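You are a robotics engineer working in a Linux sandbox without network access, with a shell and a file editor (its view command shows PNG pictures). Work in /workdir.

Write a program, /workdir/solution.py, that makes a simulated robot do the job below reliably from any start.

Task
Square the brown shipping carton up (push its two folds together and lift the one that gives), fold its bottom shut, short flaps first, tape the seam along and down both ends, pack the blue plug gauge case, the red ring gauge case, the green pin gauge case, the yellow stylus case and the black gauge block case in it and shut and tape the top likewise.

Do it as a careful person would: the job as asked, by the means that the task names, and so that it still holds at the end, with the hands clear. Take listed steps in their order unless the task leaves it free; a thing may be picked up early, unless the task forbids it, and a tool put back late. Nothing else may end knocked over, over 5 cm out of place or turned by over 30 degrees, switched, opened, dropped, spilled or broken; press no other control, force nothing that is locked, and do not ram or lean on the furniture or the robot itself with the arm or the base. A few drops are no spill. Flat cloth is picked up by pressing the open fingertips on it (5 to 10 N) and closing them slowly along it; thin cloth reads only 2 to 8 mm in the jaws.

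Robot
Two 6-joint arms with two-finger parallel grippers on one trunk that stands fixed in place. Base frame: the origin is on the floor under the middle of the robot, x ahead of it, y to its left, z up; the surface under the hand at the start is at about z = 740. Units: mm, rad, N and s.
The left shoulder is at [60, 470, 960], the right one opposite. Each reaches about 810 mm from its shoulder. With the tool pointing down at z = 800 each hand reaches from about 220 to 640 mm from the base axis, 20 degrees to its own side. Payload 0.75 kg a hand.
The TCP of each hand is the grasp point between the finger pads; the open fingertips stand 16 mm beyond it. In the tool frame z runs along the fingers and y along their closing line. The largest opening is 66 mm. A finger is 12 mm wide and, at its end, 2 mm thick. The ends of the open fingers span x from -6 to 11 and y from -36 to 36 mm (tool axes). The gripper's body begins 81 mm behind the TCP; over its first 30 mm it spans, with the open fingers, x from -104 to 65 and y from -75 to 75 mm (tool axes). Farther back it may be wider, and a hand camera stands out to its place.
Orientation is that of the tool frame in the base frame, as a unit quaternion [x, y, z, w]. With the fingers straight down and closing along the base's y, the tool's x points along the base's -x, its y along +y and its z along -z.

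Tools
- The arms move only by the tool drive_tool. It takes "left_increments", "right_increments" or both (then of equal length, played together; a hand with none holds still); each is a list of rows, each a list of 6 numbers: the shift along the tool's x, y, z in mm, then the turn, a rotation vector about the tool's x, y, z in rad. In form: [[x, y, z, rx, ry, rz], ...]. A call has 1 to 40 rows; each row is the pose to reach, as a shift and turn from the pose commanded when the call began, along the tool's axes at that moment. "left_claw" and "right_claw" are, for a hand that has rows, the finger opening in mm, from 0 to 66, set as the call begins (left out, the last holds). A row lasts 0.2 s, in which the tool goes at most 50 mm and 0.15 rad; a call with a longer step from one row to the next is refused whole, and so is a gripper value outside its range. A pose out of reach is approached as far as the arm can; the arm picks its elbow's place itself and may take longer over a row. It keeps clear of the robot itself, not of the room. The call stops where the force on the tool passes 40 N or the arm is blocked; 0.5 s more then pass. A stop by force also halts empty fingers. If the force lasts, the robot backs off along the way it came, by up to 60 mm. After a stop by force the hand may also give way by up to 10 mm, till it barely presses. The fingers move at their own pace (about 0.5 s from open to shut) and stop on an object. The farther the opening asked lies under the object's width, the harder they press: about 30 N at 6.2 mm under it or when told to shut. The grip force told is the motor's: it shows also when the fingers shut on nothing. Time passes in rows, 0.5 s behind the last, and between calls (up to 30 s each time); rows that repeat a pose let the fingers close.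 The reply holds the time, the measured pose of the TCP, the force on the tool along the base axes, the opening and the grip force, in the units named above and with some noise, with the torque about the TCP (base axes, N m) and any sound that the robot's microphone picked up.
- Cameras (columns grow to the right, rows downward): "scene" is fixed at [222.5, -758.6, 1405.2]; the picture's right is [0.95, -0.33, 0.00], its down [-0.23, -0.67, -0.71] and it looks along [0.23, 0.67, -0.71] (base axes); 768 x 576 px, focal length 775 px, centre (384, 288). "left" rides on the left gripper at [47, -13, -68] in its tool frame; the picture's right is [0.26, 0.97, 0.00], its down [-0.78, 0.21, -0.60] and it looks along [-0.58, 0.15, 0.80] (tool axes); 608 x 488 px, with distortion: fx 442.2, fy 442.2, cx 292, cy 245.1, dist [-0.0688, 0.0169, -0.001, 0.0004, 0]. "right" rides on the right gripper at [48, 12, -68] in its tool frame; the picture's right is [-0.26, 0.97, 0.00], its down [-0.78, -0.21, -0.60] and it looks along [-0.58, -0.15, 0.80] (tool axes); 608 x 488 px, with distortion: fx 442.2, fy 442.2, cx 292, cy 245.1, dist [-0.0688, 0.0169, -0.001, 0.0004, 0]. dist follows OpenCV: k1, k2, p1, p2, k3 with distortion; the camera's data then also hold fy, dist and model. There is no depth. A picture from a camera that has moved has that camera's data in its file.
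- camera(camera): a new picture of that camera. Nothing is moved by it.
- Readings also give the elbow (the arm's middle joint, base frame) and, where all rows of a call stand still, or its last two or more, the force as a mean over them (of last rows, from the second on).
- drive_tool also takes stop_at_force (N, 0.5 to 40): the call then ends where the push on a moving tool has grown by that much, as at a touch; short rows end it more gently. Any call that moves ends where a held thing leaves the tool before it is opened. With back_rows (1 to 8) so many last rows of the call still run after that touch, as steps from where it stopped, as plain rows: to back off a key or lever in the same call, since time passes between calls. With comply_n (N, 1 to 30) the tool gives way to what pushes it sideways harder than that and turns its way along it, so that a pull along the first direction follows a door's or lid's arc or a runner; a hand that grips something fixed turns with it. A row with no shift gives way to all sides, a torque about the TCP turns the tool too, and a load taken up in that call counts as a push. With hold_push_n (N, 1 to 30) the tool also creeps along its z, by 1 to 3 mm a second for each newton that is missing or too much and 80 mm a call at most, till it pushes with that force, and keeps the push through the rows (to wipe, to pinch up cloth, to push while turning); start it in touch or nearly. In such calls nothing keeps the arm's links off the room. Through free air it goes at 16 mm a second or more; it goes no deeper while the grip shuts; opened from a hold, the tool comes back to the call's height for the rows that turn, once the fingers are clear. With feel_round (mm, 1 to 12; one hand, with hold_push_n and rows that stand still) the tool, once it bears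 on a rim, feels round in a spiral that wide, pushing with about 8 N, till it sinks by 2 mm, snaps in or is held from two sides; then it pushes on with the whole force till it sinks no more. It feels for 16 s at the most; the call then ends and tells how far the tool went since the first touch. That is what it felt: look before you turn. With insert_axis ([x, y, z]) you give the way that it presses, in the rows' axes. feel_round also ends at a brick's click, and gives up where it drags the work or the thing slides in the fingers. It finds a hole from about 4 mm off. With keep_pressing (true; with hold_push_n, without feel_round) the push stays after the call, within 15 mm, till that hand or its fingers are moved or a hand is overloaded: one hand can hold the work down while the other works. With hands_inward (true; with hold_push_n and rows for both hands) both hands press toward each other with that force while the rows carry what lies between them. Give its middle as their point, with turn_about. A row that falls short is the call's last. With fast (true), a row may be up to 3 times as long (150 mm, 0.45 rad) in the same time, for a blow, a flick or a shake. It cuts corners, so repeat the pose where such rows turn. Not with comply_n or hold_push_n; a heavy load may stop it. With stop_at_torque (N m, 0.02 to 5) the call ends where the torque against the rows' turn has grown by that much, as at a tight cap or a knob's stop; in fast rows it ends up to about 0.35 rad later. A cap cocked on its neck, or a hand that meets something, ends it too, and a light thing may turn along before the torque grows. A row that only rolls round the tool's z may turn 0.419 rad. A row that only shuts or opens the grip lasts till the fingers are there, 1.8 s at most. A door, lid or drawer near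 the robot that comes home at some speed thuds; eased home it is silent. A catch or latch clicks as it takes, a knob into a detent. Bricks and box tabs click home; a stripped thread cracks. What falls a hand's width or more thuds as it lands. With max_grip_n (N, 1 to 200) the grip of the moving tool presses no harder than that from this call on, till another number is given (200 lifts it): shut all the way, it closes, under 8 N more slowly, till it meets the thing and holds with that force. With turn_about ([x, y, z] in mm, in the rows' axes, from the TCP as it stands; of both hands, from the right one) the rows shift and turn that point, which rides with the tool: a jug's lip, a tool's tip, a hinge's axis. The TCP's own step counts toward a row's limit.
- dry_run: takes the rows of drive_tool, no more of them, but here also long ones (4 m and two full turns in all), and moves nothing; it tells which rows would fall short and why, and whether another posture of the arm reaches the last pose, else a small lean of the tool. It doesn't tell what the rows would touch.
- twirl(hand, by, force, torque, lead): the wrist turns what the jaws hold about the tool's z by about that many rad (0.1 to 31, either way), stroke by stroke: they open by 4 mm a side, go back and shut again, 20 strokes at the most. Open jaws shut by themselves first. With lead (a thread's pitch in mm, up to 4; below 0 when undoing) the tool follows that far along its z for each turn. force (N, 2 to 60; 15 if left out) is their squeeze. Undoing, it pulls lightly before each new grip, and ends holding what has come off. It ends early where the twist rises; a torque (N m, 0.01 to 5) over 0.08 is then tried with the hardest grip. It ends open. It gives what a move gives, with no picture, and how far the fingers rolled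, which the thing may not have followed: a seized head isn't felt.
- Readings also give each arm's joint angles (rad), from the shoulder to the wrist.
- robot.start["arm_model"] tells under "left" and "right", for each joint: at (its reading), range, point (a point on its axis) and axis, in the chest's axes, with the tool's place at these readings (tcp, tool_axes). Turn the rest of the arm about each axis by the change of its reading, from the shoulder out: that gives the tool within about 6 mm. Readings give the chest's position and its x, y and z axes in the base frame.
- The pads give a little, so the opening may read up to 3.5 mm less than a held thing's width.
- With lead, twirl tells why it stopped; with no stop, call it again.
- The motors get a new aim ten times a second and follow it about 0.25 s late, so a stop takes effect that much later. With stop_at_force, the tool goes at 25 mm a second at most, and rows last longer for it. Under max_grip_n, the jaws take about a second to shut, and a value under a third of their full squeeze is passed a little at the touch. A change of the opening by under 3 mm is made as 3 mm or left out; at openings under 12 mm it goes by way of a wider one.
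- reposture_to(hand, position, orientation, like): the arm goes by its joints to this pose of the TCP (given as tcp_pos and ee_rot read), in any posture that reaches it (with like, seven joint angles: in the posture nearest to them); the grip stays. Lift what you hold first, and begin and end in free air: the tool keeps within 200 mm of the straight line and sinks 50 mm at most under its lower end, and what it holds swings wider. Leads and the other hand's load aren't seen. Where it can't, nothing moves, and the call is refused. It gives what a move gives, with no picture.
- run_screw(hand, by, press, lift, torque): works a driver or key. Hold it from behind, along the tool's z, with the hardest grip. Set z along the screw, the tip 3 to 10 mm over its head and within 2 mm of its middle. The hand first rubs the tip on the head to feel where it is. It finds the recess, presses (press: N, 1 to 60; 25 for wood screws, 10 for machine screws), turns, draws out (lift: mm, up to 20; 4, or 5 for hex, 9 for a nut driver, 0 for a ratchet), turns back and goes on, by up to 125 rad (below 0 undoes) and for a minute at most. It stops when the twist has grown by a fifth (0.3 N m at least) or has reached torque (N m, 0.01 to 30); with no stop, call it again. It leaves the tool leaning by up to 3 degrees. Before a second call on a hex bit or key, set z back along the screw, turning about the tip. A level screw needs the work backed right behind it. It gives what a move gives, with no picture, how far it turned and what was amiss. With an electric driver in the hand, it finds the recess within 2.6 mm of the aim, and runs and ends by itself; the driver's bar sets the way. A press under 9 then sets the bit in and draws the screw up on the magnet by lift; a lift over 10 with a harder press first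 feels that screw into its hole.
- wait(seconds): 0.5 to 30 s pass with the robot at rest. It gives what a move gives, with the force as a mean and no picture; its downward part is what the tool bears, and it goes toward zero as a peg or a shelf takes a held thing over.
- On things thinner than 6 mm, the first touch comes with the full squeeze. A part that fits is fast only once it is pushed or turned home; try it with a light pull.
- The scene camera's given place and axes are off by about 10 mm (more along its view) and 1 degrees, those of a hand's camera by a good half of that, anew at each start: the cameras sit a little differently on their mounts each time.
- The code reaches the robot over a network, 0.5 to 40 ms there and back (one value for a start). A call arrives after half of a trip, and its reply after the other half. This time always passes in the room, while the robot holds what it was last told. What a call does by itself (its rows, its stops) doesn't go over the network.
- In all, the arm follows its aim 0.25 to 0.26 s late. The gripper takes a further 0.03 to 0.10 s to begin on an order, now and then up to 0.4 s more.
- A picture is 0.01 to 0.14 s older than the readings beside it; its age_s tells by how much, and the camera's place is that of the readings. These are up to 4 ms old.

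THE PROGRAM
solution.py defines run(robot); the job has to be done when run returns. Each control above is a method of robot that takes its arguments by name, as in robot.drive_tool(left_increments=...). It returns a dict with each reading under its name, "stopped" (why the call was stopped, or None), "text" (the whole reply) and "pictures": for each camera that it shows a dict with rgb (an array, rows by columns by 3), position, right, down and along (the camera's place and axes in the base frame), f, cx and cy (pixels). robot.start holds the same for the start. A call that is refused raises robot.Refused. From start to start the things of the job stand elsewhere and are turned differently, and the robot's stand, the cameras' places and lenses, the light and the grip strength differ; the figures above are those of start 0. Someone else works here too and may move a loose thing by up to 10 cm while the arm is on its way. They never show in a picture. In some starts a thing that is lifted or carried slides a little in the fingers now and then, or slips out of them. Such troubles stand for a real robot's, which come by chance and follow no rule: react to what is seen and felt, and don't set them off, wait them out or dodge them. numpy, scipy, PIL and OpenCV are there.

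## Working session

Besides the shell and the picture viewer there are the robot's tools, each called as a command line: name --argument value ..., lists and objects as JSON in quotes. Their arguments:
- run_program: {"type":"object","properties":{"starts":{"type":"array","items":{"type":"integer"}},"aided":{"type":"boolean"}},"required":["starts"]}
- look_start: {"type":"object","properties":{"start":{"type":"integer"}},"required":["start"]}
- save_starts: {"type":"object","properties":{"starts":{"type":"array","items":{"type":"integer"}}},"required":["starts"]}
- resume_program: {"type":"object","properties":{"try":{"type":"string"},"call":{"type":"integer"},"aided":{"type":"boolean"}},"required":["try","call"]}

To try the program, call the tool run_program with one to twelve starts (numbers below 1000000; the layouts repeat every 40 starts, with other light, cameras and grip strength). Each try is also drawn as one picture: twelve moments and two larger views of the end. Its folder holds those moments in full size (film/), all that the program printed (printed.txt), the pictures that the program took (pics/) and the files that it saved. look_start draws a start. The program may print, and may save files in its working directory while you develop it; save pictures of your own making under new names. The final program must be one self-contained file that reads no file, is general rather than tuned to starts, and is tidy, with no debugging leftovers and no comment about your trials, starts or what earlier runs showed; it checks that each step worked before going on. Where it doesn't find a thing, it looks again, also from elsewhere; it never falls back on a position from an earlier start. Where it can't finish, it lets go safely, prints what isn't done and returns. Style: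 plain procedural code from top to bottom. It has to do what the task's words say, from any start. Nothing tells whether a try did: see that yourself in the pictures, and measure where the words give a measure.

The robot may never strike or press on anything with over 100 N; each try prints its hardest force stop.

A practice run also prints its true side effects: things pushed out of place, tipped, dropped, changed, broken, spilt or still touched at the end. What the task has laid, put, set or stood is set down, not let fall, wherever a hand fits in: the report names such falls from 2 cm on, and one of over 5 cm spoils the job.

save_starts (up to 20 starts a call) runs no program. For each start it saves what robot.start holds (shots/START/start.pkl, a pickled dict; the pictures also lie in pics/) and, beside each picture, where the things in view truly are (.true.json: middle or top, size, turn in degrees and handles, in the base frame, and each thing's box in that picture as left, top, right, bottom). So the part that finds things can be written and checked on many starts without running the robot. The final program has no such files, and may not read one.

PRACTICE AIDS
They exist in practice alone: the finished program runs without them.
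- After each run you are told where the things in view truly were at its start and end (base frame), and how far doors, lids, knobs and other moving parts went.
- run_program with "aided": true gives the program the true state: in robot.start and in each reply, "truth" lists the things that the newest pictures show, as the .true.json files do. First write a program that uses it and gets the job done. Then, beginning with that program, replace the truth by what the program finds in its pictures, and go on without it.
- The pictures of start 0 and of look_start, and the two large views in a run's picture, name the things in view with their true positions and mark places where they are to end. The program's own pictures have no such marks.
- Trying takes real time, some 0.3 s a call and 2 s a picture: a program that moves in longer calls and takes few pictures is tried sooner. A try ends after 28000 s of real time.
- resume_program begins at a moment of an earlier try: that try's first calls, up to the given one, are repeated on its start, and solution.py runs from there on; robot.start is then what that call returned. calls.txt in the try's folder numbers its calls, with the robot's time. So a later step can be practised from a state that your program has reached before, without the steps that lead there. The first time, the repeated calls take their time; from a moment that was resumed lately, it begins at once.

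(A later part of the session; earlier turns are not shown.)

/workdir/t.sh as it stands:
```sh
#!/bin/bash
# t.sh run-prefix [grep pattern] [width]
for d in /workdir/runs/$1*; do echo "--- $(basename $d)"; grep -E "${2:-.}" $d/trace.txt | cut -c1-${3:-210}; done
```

run_program --starts '[307,202,247,333,118,385,400,483]' --aided true

```text
start 307: the program ran to its end; ended at 570 s after 204 calls; force stops 1, the hardest at 40 N; side effects: rp carton front bottom is still touched; picture: runs/068_start307/film.png
truly, at the start (base frame, mm): brown shipping carton middle [314.0, -8.0, 742.0], turned -113.0 degrees; blue plug gauge case middle [392.0, 306.0, 758.0], turned -90.0 degrees; brown shipping carton inside top [273.0, 9.0, 823.0], turned -113.0 degrees; red ring gauge case middle [412.0, 220.0, 759.0], turned -90.0 degrees; green pin gauge case middle [250.0, 220.0, 760.0], turned -90.0 degrees; yellow stylus case middle [265.0, 306.0, 757.0], turned -90.0 degrees; black gauge block case middle [330.0, 220.0, 758.0], turned -90.0 degrees; grey outgoing tray middle [330.0, 260.0, 748.0], turned -90.0 degrees; brown shipping carton left wall middle [327.0, 24.0, 748.0], turned to 2.0 degrees (shut 90.0, open 0.0); brown shipping carton left bottom flap middle [247.0, 58.0, 748.0], turned to 0.0 degrees (shut 90.0, open 0.0); brown shipping carton front bottom flap middle [229.0, 27.0, 742.0], turned to 0.0 degrees (shut 90.0, open 0.0); brown shipping carton left top flap middle [408.0, -10.0, 748.0], turned to 0.0 degrees (shut 90.0, open 0.0); brown shipping carton front top flap middle [398.0, -44.0, 742.0], turned to 0.0 degrees (shut 90.0, open 0.0); brown shipping carton back wall middle [251.0, -156.0, 751.0], turned to 178.0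 degrees (shut 90.0, open 0.0); brown shipping carton back bottom flap middle [167.0, -120.0, 751.0], turned to 0.0 degrees (shut 90.0, open 0.0); brown shipping carton back top flap middle [335.0, -191.0, 751.0], turned to 0.0 degrees (shut 90.0, open 0.0)
truly, at the end (base frame, mm): brown shipping carton middle [324.0, 112.0, 796.0], turned -68.0 degrees; blue plug gauge case middle [392.0, 306.0, 758.0], turned -90.0 degrees; brown shipping carton inside top [302.0, 91.0, 884.0], turned -68.0 degrees; red ring gauge case middle [412.0, 220.0, 759.0], turned -90.0 degrees; green pin gauge case middle [250.0, 220.0, 760.0], turned -90.0 degrees; yellow stylus case middle [265.0, 306.0, 757.0], turned -90.0 degrees; black gauge block case middle [330.0, 220.0, 758.0], turned -90.0 degrees; brown shipping carton left top flap middle [391.0, 178.0, 790.0], turned to -0.4 degrees (shut 90.0, open 0.0); brown shipping carton front top flap middle [406.0, 147.0, 778.0], turned to 0.7 degrees (shut 90.0, open 0.0); brown shipping carton left wall middle [312.0, 144.0, 807.0], turned to 2.0 degrees (shut 90.0, open 0.0); brown shipping carton back top flap middle [467.0, -1.0, 766.0], turned to -0.8 degrees (shut 90.0, open 0.0); brown shipping carton left bottom flap middle [234.0, 110.0, 825.0], turned to -1.2 degrees (shut 90.0, open 0.0); grey outgoing tray middle [330.0, 260.0, 748.0], turned -90.0 degrees; brown shipping carton front bottom flap middle [242.0, 77.0, 814.0], turned to 1.6 degrees (shut 90.0, open 0.0); brown shipping carton back wall middle [384.0, -36.0, 784.0], turned to 178.0 degrees (shut 90.0, open 0.0); parcel leaflet middle [645.0, -30.0, 873.0], turned -94.0 degrees
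truly, parts that move: brown shipping carton left wall turns from 90 (shut) to 0 (open) degrees: 2 at the start, 2 to 2.1 on the way, 2 at the end; brown shipping carton left bottom flap turns from 90 (shut) to 0 (open) degrees: 0 at the start, -1.4 to 1.4 on the way, -1.2 at the end; brown shipping carton front bottom flap turns from 90 (shut) to 0 (open) degrees: 0 at the start, -1.4 to 1.9 on the way, 1.6 at the end; brown shipping carton left top flap turns from 90 (shut) to 0 (open) degrees: 0 at the start, -0.6 to 0.1 on the way, -0.4 at the end; brown shipping carton front top flap turns from 90 (shut) to 0 (open) degrees: 0 at the start, 0 to 1 on the way, 0.7 at the end; brown shipping carton back wall turns from 90 (shut) to 0 (open) degrees: 178 at the start, 177.9 to 178 on the way, 178 at the end; brown shipping carton back bottom flap turns from 90 (shut) to 0 (open) degrees: 0 at the start, -0.4 to 0 on the way, -0.1 at the end; brown shipping carton back top flap turns from 90 (shut) to 0 (open) degrees: 0 at the start, -0.9 to 0.2 on the way, -0.8 at the end
Trouble while trying to square the carton up: stopped in row 3 (left hand): the force on the tool passed its limit at 40 N (the readings are from after the stop); the commanded pose is now the measured one
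Trouble while trying to square the carton up: the carton is not to be seen
Trouble while trying to square the carton up: the carton is not to be seen
Trouble while trying to square the carton up: the carton is not to be seen

start 202: the program ran to its end; ended at 1339 s after 497 calls; force stops 0; side effects: none; picture: runs/068_start202/film.png
truly, at the start (base frame, mm): brown shipping carton middle [509.0, -1.0, 742.0], turned -106.0 degrees; blue plug gauge case middle [351.0, 207.0, 758.0], turned 91.0 degrees; brown shipping carton inside top [466.0, 11.0, 823.0], turned -106.0 degrees; red ring gauge case middle [329.0, 293.0, 759.0], turned 91.0 degrees; green pin gauge case middle [491.0, 295.0, 760.0], turned 91.0 degrees; yellow stylus case middle [478.0, 209.0, 757.0], turned 91.0 degrees; black gauge block case middle [411.0, 294.0, 758.0], turned 91.0 degrees; brown shipping carton back bottom flap middle [378.0, -130.0, 751.0], turned to 0.0 degrees (shut 90.0, open 0.0); brown shipping carton front bottom flap middle [421.0, 24.0, 742.0], turned to 0.0 degrees (shut 90.0, open 0.0); brown shipping carton left bottom flap middle [434.0, 57.0, 748.0], turned to 0.0 degrees (shut 90.0, open 0.0); brown shipping carton back wall middle [466.0, -155.0, 751.0], turned to 178.0 degrees (shut 90.0, open 0.0); brown shipping carton left wall middle [519.0, 33.0, 748.0], turned to 2.0 degrees (shut 90.0, open 0.0); grey outgoing tray middle [412.0, 254.0, 748.0], turned 91.0 degrees; brown shipping carton back top flap middle [554.0, -179.0, 751.0], turned to 0.0 degrees (shut 90.0, open 0.0); brown shipping carton front top flap middle [597.0, -25.0, 742.0], turned to 0.0 degrees (shut 90.0, open 0.0); brown shipping carton left top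 flap middle [603.0, 9.0, 748.0], turned to 0.0 degrees (shut 90.0, open 0.0)
truly, at the end (base frame, mm): brown shipping carton middle [464.0, -140.0, 792.0], turned -88.0 degrees; yellow polishing cloth middle [450.0, -633.0, 759.0], its own corners [[395.0, -635.0, 741.0], [450.0, -715.0, 741.0], [501.0, -712.0, 745.0], [439.0, -494.0, 741.0]], 27% lying open; grey outgoing tray middle [412.0, 254.0, 748.0], turned 91.0 degrees; red tape gun middle [458.0, -380.0, 769.0], turned -11.0 degrees
truly, parts that move: brown shipping carton back bottom flap turns from 90 (shut) to 0 (open) degrees: 0 at the start, -12.9 to 90.7 on the way, 90 at the end; brown shipping carton front bottom flap turns from 90 (shut) to 0 (open) degrees: 0 at the start, -1.4 to 90.6 on the way, 90 at the end; brown shipping carton left bottom flap turns from 90 (shut) to 0 (open) degrees: 0 at the start, 0 to 152.8 on the way, 89.7 at the end; brown shipping carton back wall turns from 90 (shut) to 0 (open) degrees: 178 at the start, 45 to 178 on the way, 90.9 at the end; brown shipping carton left wall turns from 90 (shut) to 0 (open) degrees: 2 at the start, 2 to 135 on the way, 89.1 at the end; brown shipping carton back top flap turns from 90 (shut) to 0 (open) degrees: 0 at the start, -29.6 to 90.7 on the way, 90.7 at the end; brown shipping carton front top flap turns from 90 (shut) to 0 (open) degrees: 0 at the start, -32 to 90.6 on the way, 90.3 at the end; brown shipping carton left top flap turns from 90 (shut) to 0 (open) degrees: 0 at the start, 0 to 156.6 on the way, 95.5 at the end
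Trouble while trying to pack the yellow case: the yellow case has been moved

start 247: the program ran to its end; ended at 933 s after 387 calls; force stops 0; side effects: none; picture: runs/068_start247/film.png
truly, at the start (base frame, mm): brown shipping carton middle [500.0, -200.0, 742.0], turned -80.0 degrees; blue plug gauge case middle [583.0, 113.0, 758.0], turned -85.0 degrees; brown shipping carton inside top [456.0, -208.0, 823.0], turned -80.0 degrees; red ring gauge case middle [610.0, 29.0, 759.0], turned -85.0 degrees; green pin gauge case middle [449.0, 16.0, 760.0], turned -85.0 degrees; yellow stylus case middle [457.0, 102.0, 757.0], turned -85.0 degrees; black gauge block case middle [529.0, 22.0, 758.0], turned -85.0 degrees; brown shipping carton left bottom flap middle [407.0, -181.0, 748.0], turned to 0.0 degrees (shut 90.0, open 0.0); brown shipping carton front bottom flap middle [410.0, -216.0, 742.0], turned to 0.0 degrees (shut 90.0, open 0.0); brown shipping carton left wall middle [493.0, -165.0, 748.0], turned to 2.0 degrees (shut 90.0, open 0.0); brown shipping carton back bottom flap middle [439.0, -374.0, 751.0], turned to 0.0 degrees (shut 90.0, open 0.0); grey outgoing tray middle [525.0, 62.0, 748.0], turned -85.0 degrees; brown shipping carton back wall middle [529.0, -357.0, 751.0], turned to 178.0 degrees (shut 90.0, open 0.0); brown shipping carton right bottom flap middle [449.0, -408.0, 745.0], turned to -0.0 degrees (shut 90.0, open 0.0); brown shipping carton left top flap middle [579.0, -150.0, 748.0], turned to 0.0 degrees (shut 90.0, open 0.0); brown shipping carton front top flap middle [590.0, -183.0, 742.0], turned to 0.0 degrees (shut 90.0, open 0.0)
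truly, at the end (base frame, mm): brown shipping carton middle [504.0, -268.0, 792.0], turned -90.0 degrees; blue plug gauge case middle [455.0, -271.0, 761.0], turned -1.0 degrees; red ring gauge case middle [461.0, -89.0, 755.0], turned -170.0 degrees; green pin gauge case middle [449.0, 16.0, 760.0], turned -85.0 degrees; yellow stylus case middle [457.0, 102.0, 757.0], turned -85.0 degrees; black gauge block case middle [529.0, 22.0, 758.0], turned -85.0 degrees; brown shipping carton left top flap middle [422.0, -156.0, 880.0], turned to 1.4 degrees (shut 90.0, open 0.0); brown shipping carton right top flap middle [424.0, -388.0, 880.0], turned to -0.1 degrees (shut 90.0, open 0.0); brown shipping carton back top flap middle [332.0, -275.0, 883.0], turned to -12.5 degrees (shut 90.0, open 0.0); brown shipping carton left wall middle [422.0, -155.0, 792.0], turned to 87.8 degrees (shut 90.0, open 0.0); brown shipping carton right wall middle [424.0, -388.0, 792.0], turned to 87.8 degrees (shut 90.0, open 0.0); brown shipping carton front top flap middle [514.0, -268.0, 882.0], turned to -14.2 degrees (shut 90.0, open 0.0); brown shipping carton back wall middle [341.0, -275.0, 792.0], turned to 92.2 degrees (shut 90.0, open 0.0); grey outgoing tray middle [525.0, 62.0, 748.0], turned -85.0 degrees; brown shipping carton left bottom flap middle [423.0, -195.0, 746.0], turned to 89.9 degrees (shut 90.0, open 0.0); brown shipping carton right bottom flap middle [422.0, -348.0, 746.0], turned to 89.9 degrees (shut 90.0, open 0.0)
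truly, parts that move: brown shipping carton left bottom flap turns from 90 (shut) to 0 (open) degrees: 0 at the start, 0 to 158.5 on the way, 89.9 at the end; brown shipping carton front bottom flap turns from 90 (shut) to 0 (open) degrees: 0 at the start, -0.9 to 90.4 on the way, 90.2 at the end; brown shipping carton left wall turns from 90 (shut) to 0 (open) degrees: 2 at the start, 2 to 135 on the way, 87.8 at the end; brown shipping carton back bottom flap turns from 90 (shut) to 0 (open) degrees: 0 at the start, -13.4 to 90.5 on the way, 90 at the end; brown shipping carton back wall turns from 90 (shut) to 0 (open) degrees: 178 at the start, 45 to 178 on the way, 92.2 at the end; brown shipping carton right bottom flap turns from 90 (shut) to 0 (open) degrees: -0 at the start, -0 to 160.3 on the way, 89.9 at the end; brown shipping carton left top flap turns from 90 (shut) to 0 (open) degrees: 0 at the start, -0.3 to 9.5 on the way, 1.4 at the end; brown shipping carton front top flap turns from 90 (shut) to 0 (open) degrees: 0 at the start, -32.2 to 1.1 on the way, -14.2 at the end
Trouble while trying to fold the flaps in: a long flap does not go down
Trouble while trying to pack the red case: the red case has been moved
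Trouble while trying to pack the red case: no free way for the right arm
Trouble while trying to pack the red case: the red case is not to be seen
Trouble while trying to pack the red case: the red case is not to be seen

start 333: the program ran to its end; ended at 1429 s after 538 calls; force stops 0; side effects: none; picture: runs/068_start333/film.png
truly, at the start (base frame, mm): brown shipping carton middle [488.0, -206.0, 742.0], turned -120.0 degrees; blue plug gauge case middle [549.0, 111.0, 758.0], turned -92.0 degrees; brown shipping carton inside top [450.0, -184.0, 823.0], turned -120.0 degrees; red ring gauge case middle [566.0, 24.0, 759.0], turned -92.0 degrees; green pin gauge case middle [404.0, 30.0, 760.0], turned -92.0 degrees; yellow stylus case middle [422.0, 115.0, 757.0], turned -92.0 degrees; black gauge block case middle [484.0, 27.0, 758.0], turned -92.0 degrees; brown shipping carton back wall middle [409.0, -345.0, 751.0], turned to 178.0 degrees (shut 90.0, open 0.0); brown shipping carton back top flap middle [488.0, -390.0, 751.0], turned to 0.0 degrees (shut 90.0, open 0.0); brown shipping carton back bottom flap middle [329.0, -299.0, 751.0], turned to 0.0 degrees (shut 90.0, open 0.0); brown shipping carton left wall middle [506.0, -176.0, 748.0], turned to 2.0 degrees (shut 90.0, open 0.0); brown shipping carton front top flap middle [568.0, -252.0, 742.0], turned to 0.0 degrees (shut 90.0, open 0.0); brown shipping carton front bottom flap middle [409.0, -160.0, 742.0], turned to 0.0 degrees (shut 90.0, open 0.0); brown shipping carton left top flap middle [582.0, -219.0, 748.0], turned to 0.0 degrees (shut 90.0, open 0.0); brown shipping carton left bottom flap middle [430.0, -132.0, 748.0], turned to 0.0 degrees (shut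 90.0, open 0.0); red tape gun middle [541.0, -576.0, 769.0], turned 4.0 degrees
truly, at the end (base frame, mm): brown shipping carton middle [455.0, -167.0, 792.0], turned -89.0 degrees; red tape gun middle [544.0, -577.0, 769.0], turned 4.0 degrees; yellow polishing cloth middle [450.0, -833.0, 759.0], its own corners [[395.0, -835.0, 741.0], [450.0, -915.0, 741.0], [501.0, -912.0, 745.0], [439.0, -694.0, 741.0]], 27% lying open; brown shipping carton right wall middle [375.0, -286.0, 792.0], turned to 89.2 degrees (shut 90.0, open 0.0); brown shipping carton right top flap middle [374.0, -246.0, 830.0], turned to 102.9 degrees (shut 90.0, open 0.0)
truly, parts that move: brown shipping carton back wall turns from 90 (shut) to 0 (open) degrees: 178 at the start, 45 to 178 on the way, 90.8 at the end; brown shipping carton back top flap turns from 90 (shut) to 0 (open) degrees: 0 at the start, -28.3 to 91 on the way, 90.9 at the end; brown shipping carton back bottom flap turns from 90 (shut) to 0 (open) degrees: 0 at the start, -13.1 to 90.7 on the way, 90 at the end; brown shipping carton left wall turns from 90 (shut) to 0 (open) degrees: 2 at the start, 2 to 135 on the way, 89.2 at the end; brown shipping carton front top flap turns from 90 (shut) to 0 (open) degrees: 0 at the start, -32.9 to 90.9 on the way, 90.6 at the end; brown shipping carton front bottom flap turns from 90 (shut) to 0 (open) degrees: 0 at the start, 0 to 90.9 on the way, 90 at the end; brown shipping carton left top flap turns from 90 (shut) to 0 (open) degrees: 0 at the start, 0 to 163.6 on the way, 99.8 at the end; brown shipping carton left bottom flap turns from 90 (shut) to 0 (open) degrees: 0 at the start, 0 to 161.4 on the way, 89.7 at the end
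Trouble while trying to tape the seam: the tape does not stick all along

start 118: the program ran to its end; ended at 1032 s after 437 calls; force stops 0; side effects: rp pins was dropped, not set down; green pin gauge case was let fall 11 cm into its place; picture: runs/068_start118/film.png
truly, at the start (base frame, mm): brown shipping carton middle [410.0, -100.0, 742.0], turned -90.0 degrees; blue plug gauge case middle [492.0, 206.0, 758.0], turned -90.0 degrees; brown shipping carton inside top [365.0, -100.0, 823.0], turned -90.0 degrees; red ring gauge case middle [512.0, 120.0, 759.0], turned -90.0 degrees; green pin gauge case middle [350.0, 120.0, 760.0], turned -90.0 degrees; yellow stylus case middle [365.0, 206.0, 757.0], turned -90.0 degrees; black gauge block case middle [430.0, 120.0, 758.0], turned -90.0 degrees; brown shipping carton left bottom flap middle [323.0, -65.0, 748.0], turned to 0.0 degrees (shut 90.0, open 0.0); brown shipping carton front bottom flap middle [319.0, -100.0, 742.0], turned to 0.0 degrees (shut 90.0, open 0.0); brown shipping carton left wall middle [410.0, -65.0, 748.0], turned to 2.0 degrees (shut 90.0, open 0.0); brown shipping carton back bottom flap middle [319.0, -260.0, 751.0], turned to 0.0 degrees (shut 90.0, open 0.0); grey outgoing tray middle [430.0, 160.0, 748.0], turned -90.0 degrees; brown shipping carton left top flap middle [497.0, -65.0, 748.0], turned to 0.0 degrees (shut 90.0, open 0.0); brown shipping carton back wall middle [410.0, -260.0, 751.0], turned to 178.0 degrees (shut 90.0, open 0.0); brown shipping carton front top flap middle [501.0, -100.0, 742.0], turned to 0.0 degrees (shut 90.0, open 0.0); brown shipping carton right bottom flap middle [323.0, -295.0, 745.0], turned to -0.0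 degrees (shut 90.0, open 0.0)
truly, at the end (base frame, mm): brown shipping carton middle [464.0, -184.0, 792.0], turned -87.0 degrees; blue plug gauge case middle [416.0, -187.0, 761.0], turned 2.0 degrees; brown shipping carton inside top [382.0, -188.0, 748.0], turned -87.0 degrees; red ring gauge case middle [345.0, -165.0, 761.0], turned -92.0 degrees; green pin gauge case middle [321.0, -49.0, 766.0], turned 98.0 degrees; yellow stylus case middle [365.0, 206.0, 757.0], turned -90.0 degrees; black gauge block case middle [430.0, 120.0, 758.0], turned -90.0 degrees; brown shipping carton left top flap middle [377.0, -73.0, 880.0], turned to 0.3 degrees (shut 90.0, open 0.0); brown shipping carton right top flap middle [387.0, -305.0, 880.0], turned to 1.4 degrees (shut 90.0, open 0.0); brown shipping carton right wall middle [387.0, -306.0, 792.0], turned to 88.7 degrees (shut 90.0, open 0.0); brown shipping carton left wall middle [377.0, -73.0, 792.0], turned to 88.7 degrees (shut 90.0, open 0.0); brown shipping carton back top flap middle [292.0, -195.0, 883.0], turned to -11.5 degrees (shut 90.0, open 0.0); red tape gun middle [435.0, -517.0, 769.0], turned -1.0 degrees; brown shipping carton front top flap middle [475.0, -184.0, 882.0], turned to -15.5 degrees (shut 90.0, open 0.0); grey outgoing tray middle [430.0, 160.0, 748.0], turned -90.0 degrees; brown shipping carton right bottom flap middle [385.0, -266.0, 746.0], turned to 90.0 degrees (shut 90.0, open 0.0)
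truly, parts that move: brown shipping carton left bottom flap turns from 90 (shut) to 0 (open) degrees: 0 at the start, 0 to 153.5 on the way, 90 at the end; brown shipping carton front bottom flap turns from 90 (shut) to 0 (open) degrees: 0 at the start, -1.4 to 90.5 on the way, 90.3 at the end; brown shipping carton left wall turns from 90 (shut) to 0 (open) degrees: 2 at the start, 2 to 135 on the way, 88.7 at the end; brown shipping carton back bottom flap turns from 90 (shut) to 0 (open) degrees: 0 at the start, -12.4 to 90.7 on the way, 90 at the end; brown shipping carton left top flap turns from 90 (shut) to 0 (open) degrees: 0 at the start, 0 to 0.4 on the way, 0.3 at the end; brown shipping carton back wall turns from 90 (shut) to 0 (open) degrees: 178 at the start, 45 to 178 on the way, 91.3 at the end; brown shipping carton front top flap turns from 90 (shut) to 0 (open) degrees: 0 at the start, -34.4 to 2 on the way, -15.5 at the end; brown shipping carton right bottom flap turns from 90 (shut) to 0 (open) degrees: -0 at the start, -0 to 158 on the way, 90 at the end
Trouble while trying to tape the seam: the tape does not stick all along
Trouble while trying to pack the blue case: the blue case has been moved
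Trouble while trying to pack the green case: stopped in row 6 (right hand): the held thing left the tool; the commanded pose is now the measured one
Trouble while trying to pack the green case: the green case is not to be seen
Trouble while trying to pack the green case: the green case is not to be seen
Trouble while trying to pack the green case: the green case is not to be seen

start 385: the program ran to its end; ended at 906 s after 375 calls; force stops 0; side effects: none; picture: runs/068_start385/film.png
truly, at the start (base frame, mm): brown shipping carton middle [345.0, -146.0, 742.0], turned -97.0 degrees; blue plug gauge case middle [442.0, 156.0, 758.0], turned -90.0 degrees; brown shipping carton inside top [301.0, -140.0, 823.0], turned -97.0 degrees; red ring gauge case middle [462.0, 70.0, 759.0], turned -90.0 degrees; green pin gauge case middle [300.0, 70.0, 760.0], turned -90.0 degrees; yellow stylus case middle [315.0, 156.0, 757.0], turned -90.0 degrees; black gauge block case middle [380.0, 70.0, 758.0], turned -90.0 degrees; brown shipping carton back wall middle [325.0, -304.0, 751.0], turned to 178.0 degrees (shut 90.0, open 0.0); brown shipping carton left wall middle [350.0, -111.0, 748.0], turned to 2.0 degrees (shut 90.0, open 0.0); brown shipping carton front top flap middle [436.0, -157.0, 742.0], turned to 0.0 degrees (shut 90.0, open 0.0); brown shipping carton back top flap middle [416.0, -316.0, 751.0], turned to 0.0 degrees (shut 90.0, open 0.0); brown shipping carton left top flap middle [437.0, -122.0, 748.0], turned to 0.0 degrees (shut 90.0, open 0.0); brown shipping carton front bottom flap middle [255.0, -134.0, 742.0], turned to 0.0 degrees (shut 90.0, open 0.0); brown shipping carton back bottom flap middle [235.0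, -293.0, 751.0], turned to 0.0 degrees (shut 90.0, open 0.0); brown shipping carton left bottom flap middle [263.0, -100.0, 748.0], turned to 0.0 degrees (shut 90.0, open 0.0); grey outgoing tray middle [380.0, 110.0, 748.0], turned -90.0 degrees
truly, at the end (base frame, mm): brown shipping carton middle [481.0, -220.0, 792.0], turned -89.0 degrees; blue plug gauge case middle [439.0, -223.0, 761.0], turned -179.0 degrees; red ring gauge case middle [363.0, -200.0, 761.0], turned 180.0 degrees; green pin gauge case middle [364.0, -254.0, 763.0], turned -178.0 degrees; yellow stylus case middle [220.0, -47.0, 753.0], turned -30.0 degrees; black gauge block case middle [380.0, 70.0, 758.0], turned -90.0 degrees; brown shipping carton right top flap middle [401.0, -339.0, 880.0], turned to 1.4 degrees (shut 90.0, open 0.0); brown shipping carton left top flap middle [397.0, -107.0, 880.0], turned to 0.8 degrees (shut 90.0, open 0.0); brown shipping carton left wall middle [396.0, -107.0, 792.0], turned to 88.4 degrees (shut 90.0, open 0.0); brown shipping carton right wall middle [401.0, -340.0, 792.0], turned to 88.4 degrees (shut 90.0, open 0.0); brown shipping carton back top flap middle [308.0, -227.0, 883.0], turned to -12.4 degrees (shut 90.0, open 0.0); red tape gun middle [389.0, -575.0, 769.0], turned -15.0 degrees; grey outgoing tray middle [380.0, 110.0, 748.0], turned -90.0 degrees; brown shipping carton front top flap middle [491.0, -220.0, 882.0], turned to -14.7 degrees (shut 90.0, open 0.0); brown shipping carton right bottom flap middle [399.0, -300.0, 746.0], turned to 90.0 degrees (shut 90.0, open 0.0); brown shipping carton left bottom flap middle [398.0, -147.0, 746.0], turned to 90.0 degrees (shut 90.0, open 0.0)
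truly, parts that move: brown shipping carton back wall turns from 90 (shut) to 0 (open) degrees: 178 at the start, 45 to 178 on the way, 91.6 at the end; brown shipping carton left wall turns from 90 (shut) to 0 (open) degrees: 2 at the start, 2 to 135 on the way, 88.4 at the end; brown shipping carton front top flap turns from 90 (shut) to 0 (open) degrees: 0 at the start, -33.1 to 1.6 on the way, -14.7 at the end; brown shipping carton back top flap turns from 90 (shut) to 0 (open) degrees: 0 at the start, -29 to 1.3 on the way, -12.4 at the end; brown shipping carton left top flap turns from 90 (shut) to 0 (open) degrees: 0 at the start, 0 to 0.9 on the way, 0.8 at the end; brown shipping carton front bottom flap turns from 90 (shut) to 0 (open) degrees: 0 at the start, 0 to 90.5 on the way, 90.3 at the end; brown shipping carton back bottom flap turns from 90 (shut) to 0 (open) degrees: 0 at the start, -13.1 to 90.6 on the way, 90 at the end; brown shipping carton left bottom flap turns from 90 (shut) to 0 (open) degrees: 0 at the start, 0 to 149.9 on the way, 90 at the end
Trouble while trying to pack the yellow case: the yellow case has been moved
Trouble while trying to pack the yellow case: there is no place to hand the yellow case over
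Trouble while trying to pack the yellow case: there is no place to hand the yellow case over
Trouble while trying to pack the yellow case: there is no place to hand the yellow case over

start 400: the program ran to its end; ended at 677 s after 278 calls; force stops 0; side effects: none; picture: runs/068_start400/film.png
truly, at the start (base frame, mm): brown shipping carton middle [390.0, -152.0, 742.0], turned -88.0 degrees; blue plug gauge case middle [428.0, 125.0, 758.0], turned -91.0 degrees; brown shipping carton inside top [345.0, -153.0, 823.0], turned -88.0 degrees; red ring gauge case middle [446.0, 38.0, 759.0], turned -91.0 degrees; green pin gauge case middle [284.0, 41.0, 760.0], turned -91.0 degrees; yellow stylus case middle [301.0, 127.0, 757.0], turned -91.0 degrees; black gauge block case middle [364.0, 40.0, 758.0], turned -91.0 degrees; grey outgoing tray middle [365.0, 80.0, 748.0], turned -91.0 degrees; brown shipping carton back wall middle [394.0, -312.0, 751.0], turned to 178.0 degrees (shut 90.0, open 0.0); brown shipping carton back bottom flap middle [303.0, -314.0, 751.0], turned to 0.0 degrees (shut 90.0, open 0.0); brown shipping carton front bottom flap middle [299.0, -154.0, 742.0], turned to 0.0 degrees (shut 90.0, open 0.0); brown shipping carton left wall middle [389.0, -117.0, 748.0], turned to 2.0 degrees (shut 90.0, open 0.0); brown shipping carton left bottom flap middle [302.0, -119.0, 748.0], turned to 0.0 degrees (shut 90.0, open 0.0); brown shipping carton back top flap middle [486.0, -309.0, 751.0], turned to 0.0 degrees (shut 90.0, open 0.0); brown shipping carton front top flap middle [481.0, -149.0, 742.0], turned to 0.0 degrees (shut 90.0, open 0.0); brown shipping carton left top flap middle [477.0, -114.0, 748.0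], turned to 0.0 degrees (shut 90.0, open 0.0)
truly, at the end (base frame, mm): brown shipping carton middle [456.0, -152.0, 792.0], turned -88.0 degrees; blue plug gauge case middle [428.0, 125.0, 758.0], turned -91.0 degrees; red ring gauge case middle [446.0, 38.0, 759.0], turned -91.0 degrees; green pin gauge case middle [284.0, 41.0, 760.0], turned -91.0 degrees; yellow stylus case middle [301.0, 127.0, 757.0], turned -91.0 degrees; black gauge block case middle [364.0, 40.0, 758.0], turned -91.0 degrees; brown shipping carton left top flap middle [369.0, -40.0, 880.0], turned to 0.2 degrees (shut 90.0, open 0.0); brown shipping carton right top flap middle [379.0, -272.0, 880.0], turned to 1.5 degrees (shut 90.0, open 0.0); brown shipping carton left wall middle [369.0, -40.0, 792.0], turned to 88.9 degrees (shut 90.0, open 0.0); brown shipping carton right wall middle [379.0, -273.0, 792.0], turned to 88.9 degrees (shut 90.0, open 0.0); grey outgoing tray middle [365.0, 80.0, 748.0], turned -91.0 degrees; brown shipping carton back top flap middle [284.0, -162.0, 883.0], turned to -13.1 degrees (shut 90.0, open 0.0); brown shipping carton front top flap middle [466.0, -151.0, 882.0], turned to -14.3 degrees (shut 90.0, open 0.0); red tape gun middle [416.0, -559.0, 769.0], turned 13.0 degrees; brown shipping carton left bottom flap middle [372.0, -80.0, 750.0], turned to 96.0 degrees (shut 90.0, open 0.0); brown shipping carton right bottom flap middle [377.0, -233.0, 748.0], turned to 93.6 degrees (shut 90.0, open 0.0)
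truly, parts that move: brown shipping carton back wall turns from 90 (shut) to 0 (open) degrees: 178 at the start, 45 to 178 on the way, 91.1 at the end; brown shipping carton back bottom flap turns from 90 (shut) to 0 (open) degrees: 0 at the start, -12.9 to 90.6 on the way, 90.2 at the end; brown shipping carton front bottom flap turns from 90 (shut) to 0 (open) degrees: 0 at the start, 0 to 90.7 on the way, 90.6 at the end; brown shipping carton left wall turns from 90 (shut) to 0 (open) degrees: 2 at the start, 2 to 135 on the way, 88.9 at the end; brown shipping carton left bottom flap turns from 90 (shut) to 0 (open) degrees: 0 at the start, 0 to 155.7 on the way, 96 at the end; brown shipping carton back top flap turns from 90 (shut) to 0 (open) degrees: 0 at the start, -30.1 to 1.2 on the way, -13.1 at the end; brown shipping carton front top flap turns from 90 (shut) to 0 (open) degrees: 0 at the start, -32.4 to 2.4 on the way, -14.3 at the end; brown shipping carton left top flap turns from 90 (shut) to 0 (open) degrees: 0 at the start, 0 to 0.2 on the way, 0.2 at the end
Trouble while trying to draw the carton aside: there is no room for packing
Trouble while trying to draw the carton aside: there is no room for packing
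Trouble while trying to draw the carton aside: there is no room for packing
Trouble while trying to draw the carton aside: there is no room for packing

start 483: the program ran to its end; ended at 1770 s after 669 calls; force stops 0; side effects: none; picture: runs/068_start483/film.png
truly, at the start (base frame, mm): brown shipping carton middle [438.0, -116.0, 742.0], turned -93.0 degrees; blue plug gauge case middle [357.0, 239.0, 758.0], turned -5.0 degrees; brown shipping carton inside top [393.0, -114.0, 823.0], turned -93.0 degrees; red ring gauge case middle [445.0, 251.0, 759.0], turned -5.0 degrees; green pin gauge case middle [431.0, 90.0, 760.0], turned -5.0 degrees; yellow stylus case middle [347.0, 112.0, 757.0], turned -5.0 degrees; black gauge block case middle [438.0, 170.0, 758.0], turned -5.0 degrees; brown shipping carton left bottom flap middle [352.0, -76.0, 748.0], turned to 0.0 degrees (shut 90.0, open 0.0); brown shipping carton front bottom flap middle [347.0, -111.0, 742.0], turned to 0.0 degrees (shut 90.0, open 0.0); brown shipping carton left wall middle [440.0, -81.0, 748.0], turned to 2.0 degrees (shut 90.0, open 0.0); brown shipping carton back bottom flap middle [339.0, -271.0, 751.0], turned to 0.0 degrees (shut 90.0, open 0.0); brown shipping carton back wall middle [430.0, -276.0, 751.0], turned to 178.0 degrees (shut 90.0, open 0.0); brown shipping carton left top flap middle [527.0, -85.0, 748.0], turned to 0.0 degrees (shut 90.0, open 0.0); brown shipping carton front top flap middle [529.0, -120.0, 742.0], turned to 0.0 degrees (shut 90.0, open 0.0); grey outgoing tray middle [398.0, 173.0, 748.0], turned -5.0 degrees; brown shipping carton back top flap middle [521.0, -280.0, 751.0], turned to 0.0 degrees (shut 90.0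, open 0.0)
truly, at the end (base frame, mm): brown shipping carton middle [437.0, -226.0, 792.0], turned -88.0 degrees; brown shipping carton right top flap middle [357.0, -308.0, 833.0], turned to 98.0 degrees (shut 90.0, open 0.0); brown shipping carton left top flap middle [353.0, -155.0, 833.0], turned to 98.3 degrees (shut 90.0, open 0.0); brown shipping carton right wall middle [360.0, -348.0, 792.0], turned to 88.7 degrees (shut 90.0, open 0.0); brown shipping carton left wall middle [350.0, -114.0, 792.0], turned to 88.7 degrees (shut 90.0, open 0.0); red tape gun middle [436.0, -523.0, 769.0], turned 11.0 degrees; brown shipping carton back top flap middle [314.0, -235.0, 843.0], turned to 90.6 degrees (shut 90.0, open 0.0); brown shipping carton front top flap middle [396.0, -228.0, 843.0], turned to 90.6 degrees (shut 90.0, open 0.0); grey outgoing tray middle [398.0, 173.0, 748.0], turned -5.0 degrees; brown shipping carton right bottom flap middle [357.0, -307.0, 745.0], turned to 89.7 degrees (shut 90.0, open 0.0); brown shipping carton left bottom flap middle [353.0, -155.0, 745.0], turned to 89.7 degrees (shut 90.0, open 0.0); brown shipping carton back wall middle [273.0, -236.0, 792.0], turned to 91.3 degrees (shut 90.0, open 0.0); yellow polishing cloth middle [400.0, -733.0, 759.0], its own corners [[345.0, -735.0, 741.0], [400.0, -815.0, 741.0], [451.0, -812.0, 745.0], [389.0, -594.0, 741.0]], 27% lying open
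truly, parts that move: brown shipping carton left bottom flap turns from 90 (shut) to 0 (open) degrees: 0 at the start, 0 to 156.5 on the way, 89.7 at the end; brown shipping carton front bottom flap turns from 90 (shut) to 0 (open) degrees: 0 at the start, 0 to 90.8 on the way, 90 at the end; brown shipping carton left wall turns from 90 (shut) to 0 (open) degrees: 2 at the start, 2 to 135 on the way, 88.7 at the end; brown shipping carton back bottom flap turns from 90 (shut) to 0 (open) degrees: 0 at the start, -13.1 to 90.6 on the way, 90 at the end; brown shipping carton back wall turns from 90 (shut) to 0 (open) degrees: 178 at the start, 45 to 178 on the way, 91.3 at the end; brown shipping carton left top flap turns from 90 (shut) to 0 (open) degrees: 0 at the start, 0 to 161.4 on the way, 98.3 at the end; brown shipping carton front top flap turns from 90 (shut) to 0 (open) degrees: 0 at the start, -31.7 to 90.7 on the way, 90.6 at the end; brown shipping carton back top flap turns from 90 (shut) to 0 (open) degrees: 0 at the start, -31.8 to 90.9 on the way, 90.6 at the end
Trouble while trying to fold the flaps in: the short flaps do not stay down
Trouble while trying to pack the green case: the green case has been moved
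Trouble while trying to pack the yellow case: no free way for the right arm
Trouble while trying to tape the seam: left hand out of reach, approached as far as the arm can
Trouble while trying to tape the seam: left hand out of reach, approached as far as the arm can
Trouble while trying to tape the seam: left hand out of reach, approached as far as the arm can
Trouble while trying to tape the seam: left hand out of reach, approached as far as the arm can
```

```bash
cd /workdir; ./t.sh 068_start307 . 230 | sed -n 1,80p
```

```text
--- 068_start307
=== step 0 survey call 0 t=0 real 0
   . 47 edge 198.0 flat [286 -83 0] [84 88]
   . 47 gun [386 -328 0] [68 91]
   . 47 blue [394 308 0] [67 88] [392 306 758] y-90
   . 47 red [414 222 0] [69 93] [412 220 759] y-90
   . 47 green [252 221 0] [64 93] [250 220 760] y-90
   . 47 yellow [266 307 0] [75 95] [265 306 757] y-90
   . 47 black [332 221 -2] [91 99] [330 220 758] y-90
=== step 1 gun_aside call 47 t=94 real 226
   . 47 lay [45 -45] 30 15.76
   . 49 gun [350 -333 -9] [90 82] [345 -332 769] y-9
   . 51 again [0 2 0] 0.89
#52 grip_gun<draw_gun r[287 -341 763] e[-3 0 0] F[0 1 4] w54   | M[283 -82 747] y-23 t-0,0 
#53 grip_gun<draw_gun r[293 -342 763] e[2 -1 0] F[-4 -1 4] w54   | M[283 -82 747] y-23 t-0,0 
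#54 grip_gun<draw_gun r[294 -342 763] e[4 -1 0] F[-4 -2 2] w22   | M[283 -82 747] y-23 t-0,0 
#55 draw_gun<gun_aside r[338 -386 763] e[1 -1 -1] F[-5 0 4] w22   | M[283 -82 747] y-23 t-0,0 
#56 release_gun<draw_gun r[339 -387 763] e[2 -1 -1] F[-2 -1 2] w50   | M[283 -82 747] y-23 t-0,0 
#57 release_gun<draw_gun r[339 -387 852] e[2 -1 -2] F[1 0 -4] w50   | M[283 -82 747] y-23 t-0,0 
   . 59 gun [395 -377 -7] [88 90] [389 -377 769] y-8
=== step 2 square call 59 t=113 real 273
   . 63 locate side [287 -82] [-23 1 4 -2 0 0] q0.91 | M[282 -82 746] y-23 t-0,-0
   . 63 plan [15 -30] 24.0 0 8
#66 approach<slide l[304 94 756] e[-1 0 -1] F[1 -1 2] w0 r[276 -210 757] e[-2 -1 0] F[1 2 3] w0   | M[282 -82 747] y-23 t-0,-0 
#67 slide<lay_out l[304 95 751] e[-1 1 2] F[-2 2 16] w0 r[276 -210 754] e[-2 -2 5] F[-3 -4 34] w0   | M[282 -82 747] y-23 t0,0 
#68 slide<lay_out l[244 56 750] e[-3 0 1] F[-3 9 12] w0 r[349 -228 755] e[4 3 6] F[-8 -2 20] w0   | M[297 -108 746] y2 t0,0 
#69 slide<lay_out l[246 56 810] e[-1 0 1] F[0 1 -3] w0 r[346 -232 807] e[1 0 -2] F[0 0 -4] w0   | M[297 -108 747] y2 t-0,0 
   . 73 locate side [301 -110] [2 2 4 -2 0 0] q0.89 | M[297 -108 747] y2 t-0,0
   . 73 plan [0 0] 0.0 0 6
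#76 square l[291 102 742] e[-2 4 1] F[-9 15 21] w0 r[307 -330 742] e[-2 -1 2] F[-2 -2 18] w66   | M[297 -108 747] y2 t-0,0 
#77 square l[294 96 744] e[0 8 3] F[0 -2 0] w0 r[310 -324 742] e[1 -6 2] F[3 6 1] w66 stopped in row 3 (left hand): the force on the tool passed its limit a  | M[297 -108 747] y2 t-0,0 
  !!  Trouble('stopped in row 3 (left hand): the force on the tool passed its limit at 40 N (the readings are from after the stop); the commanded pose is now the measured one') ['square:250', 'move:219', 'play:190']
#81 draw_back<recover r[310 -325 742] e[0 0 0] F[1 1 -1] w66   | M[297 -108 746] y2 t-0,0 
#82 draw_back<recover r[309 -323 940] e[0 1 -2] F[1 -1 -4] w66   | M[297 -108 746] y2 t-0,0 
#84 draw_back<recover l[294 94 746] e[0 -1 1] F[-1 -2 2] w12   | M[297 -108 746] y2 t-0,0 
#85 draw_back<recover l[295 118 938] e[1 1 -1] F[0 -1 -3] w12   | M[297 -108 747] y2 t-0,0 
   . 91 locate side [303 -110] [2 1 4 3 0 5] q0.91 | M[297 -108 747] y2 t-0,0
   . 95 locate side [303 -109] [2 1 5 4 1 6] q0.80 | M[297 -108 747] y2 t-0,0
   . 95 plan [0 0] 0.0 0 7
#98 square l[296 100 742] e[1 0 1] F[-4 8 12] w0 r[309 -326 742] e[-1 0 2] F[-1 -1 18] w66   | M[297 -108 747] y2 t-0,0 
#99 square l[294 87 742] e[-1 -3 1] F[-6 20 11] w0 r[313 -311 742] e[3 5 2] F[-6 -16 6] w66   | M[297 -109 746] y2 t0,0 
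#100 square l[290 76 745] e[-6 -15 4] F[0 4 1] w0 r[312 -284 802] e[2 21 6] F[0 0 -5] w66   | M[289 -120 747] y1 t1,-0 
#101 square l[293 82 743] e[-2 -8 2] F[0 -1 2] w0 r[307 -263 853] e[-1 7 1] F[-3 -3 -1] w66   | M[292 -114 747] y1 t0,-0 
#102 square l[293 85 743] e[-2 -5 2] F[0 -4 7] w0 r[303 -218 882] e[-4 7 -5] F[-3 -5 0] w66   | M[293 -110 746] y1 t0,-0 
#103 square l[294 87 743] e[-2 -3 2] F[1 -6 9] w0 r[298 -191 888] e[-7 5 -9] F[-4 -5 -1] w66   | M[293 -109 747] y1 t0,0 
#104 square l[290 200 939] e[-1 0 -2] F[0 0 -4] w0   | M[347 38 843] y21 t31,0 
#105 square r[302 -40 842] e[2 -5 -7] F[-4 -11 0] w66   | M[352 39 790] y22 t8,12 
#106 square l[293 200 945] e[1 0 4] F[1 -1 -2] w0 r[301 -40 839] e[1 -4 -10] F[-1 -3 1] w66   | M[352 39 790] y22 t8,12 
#107 square r[307 -199 895] e[1 0 -2] F[4 6 0] w66   | M[352 39 790] y22 t8,12 
#108 square r[307 -218 957] e[1 1 0] F[0 0 -3] w66   | M[352 39 790] y22 t8,12 
   . 112 locate side [302 -49] [18 90 22 2 -17 23] q0.30 | M[352 39 790] y22 t8,11
   . 112 locate side [420 -105] [17 1 10 8 -12 18] q0.32 | M[352 39 790] y22 t8,11
   . 112 locate side [367 52] [16 2 5 -14 -16 -11] q0.41 | M[352 39 790] y22 t8,11
   . 112 locate side [367 52] [16 2 5 -14 -16 -11] q0.41 | M[352 39 790] y22 t8,11
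   . 112 locate side [367 52] [16 2 5 -14 -16 -11] q0.41 | M[352 39 790] y22 t8,11
   . 112 locate side [367 52] [16 2 5 -14 -16 -11] q0.41 | M[352 39 790] y22 t8,11
   . 112 locate side [367 52] [16 2 5 -14 -16 -11] q0.41 | M[352 39 790] y22 t8,11
   . 116 locate side [420 -221] [5 14 22 -2 -17 23] q0.16 | M[352 39 790] y22 t8,12
   . 116 locate side [497 -176] [-27 30 22 -14 -17 22] q0.21 | M[352 39 790] y22 t8,12
   . 116 locate side [354 38] [22 11 8 -2 -17 23] q0.36 | M[352 39 790] y22 t8,12
   . 116 locate side [351 41] [24 10 22 -7 -16 23] q0.40 | M[352 39 790] y22 t8,12
   . 116 locate side [351 41] [24 10 22 -7 -16 23] q0.40 | M[352 39 790] y22 t8,12
   . 116 locate side [351 41] [24 10 22 -7 -16 23] q0.40 | M[352 39 790] y22 t8,12
   . 116 locate side [351 41] [24 10 22 -7 -16 23] q0.40 | M[352 39 790] y22 t8,12
   . 120 locate side [350 -28] [-13 58 0 -14 -1 23] q0.18 | M[352 39 790] y22 t8,12
   . 120 locate side [350 -28] [-13 58 0 -14 -1 23] q0.18 | M[352 39 790] y22 t8,12
   . 120 locate side [354 56] [13 8 -3 7 -17 23] q0.27 | M[352 39 790] y22 t8,12
   . 120 locate side [350 41] [24 10 -5 12 -17 22] q0.36 | M[352 39 790] y22 t8,12
   . 120 locate side [350 41] [24 10 -5 12 -17 22] q0.36 | M[352 39 790] y22 t8,12
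   . 120 locate side [350 41] [24 10 -5 12 -17 22] q0.36 | M[352 39 790] y22 t8,12
   . 120 locate side [443 -237] [33 133 7 -3 -2 10] q0.38 | M[352 39 790] y22 t8,12
  !!  Trouble('the carton is not to be seen') ['square:261', 'locate:75']
#122 draw_back<recover r[49 -84 1017] e[-1 1 0] F[0 1 0] w66   | M[352 39 790] y22 t8,12 
#123 draw_back<recover r[39 -86 1189] e[-2 0 -1] F[3 -8 -7] w66   | M[352 39 790] y22 t8,12 
#125 draw_back<recover l[476 161 1013] e[0 0 0] F[0 0 -1] w66   | M[352 39 790] y22 t8,12 
#126 draw_back<recover l[479 201 1193] e[1 1 -1] F[-8 2 -5] w66   | M[352 39 788] y22 t9,12 
   . 132 locate side [325 -41] [17 92 -13 4 -17 23] q0.36 | M[353 38 790] y22 t8,12
   . 132 locate side [325 -41] [17 92 -13 4 -17 23] q0.36 | M[353 38 790] y22 t8,12
   . 132 locate side [354 37] [22 10 5 0 -17 23] q0.45 | M[353 38 790] y22 t8,12
   . 132 locate side [354 37] [22 10 5 0 -17 23] q0.45 | M[353 38 790] y22 t8,12
```

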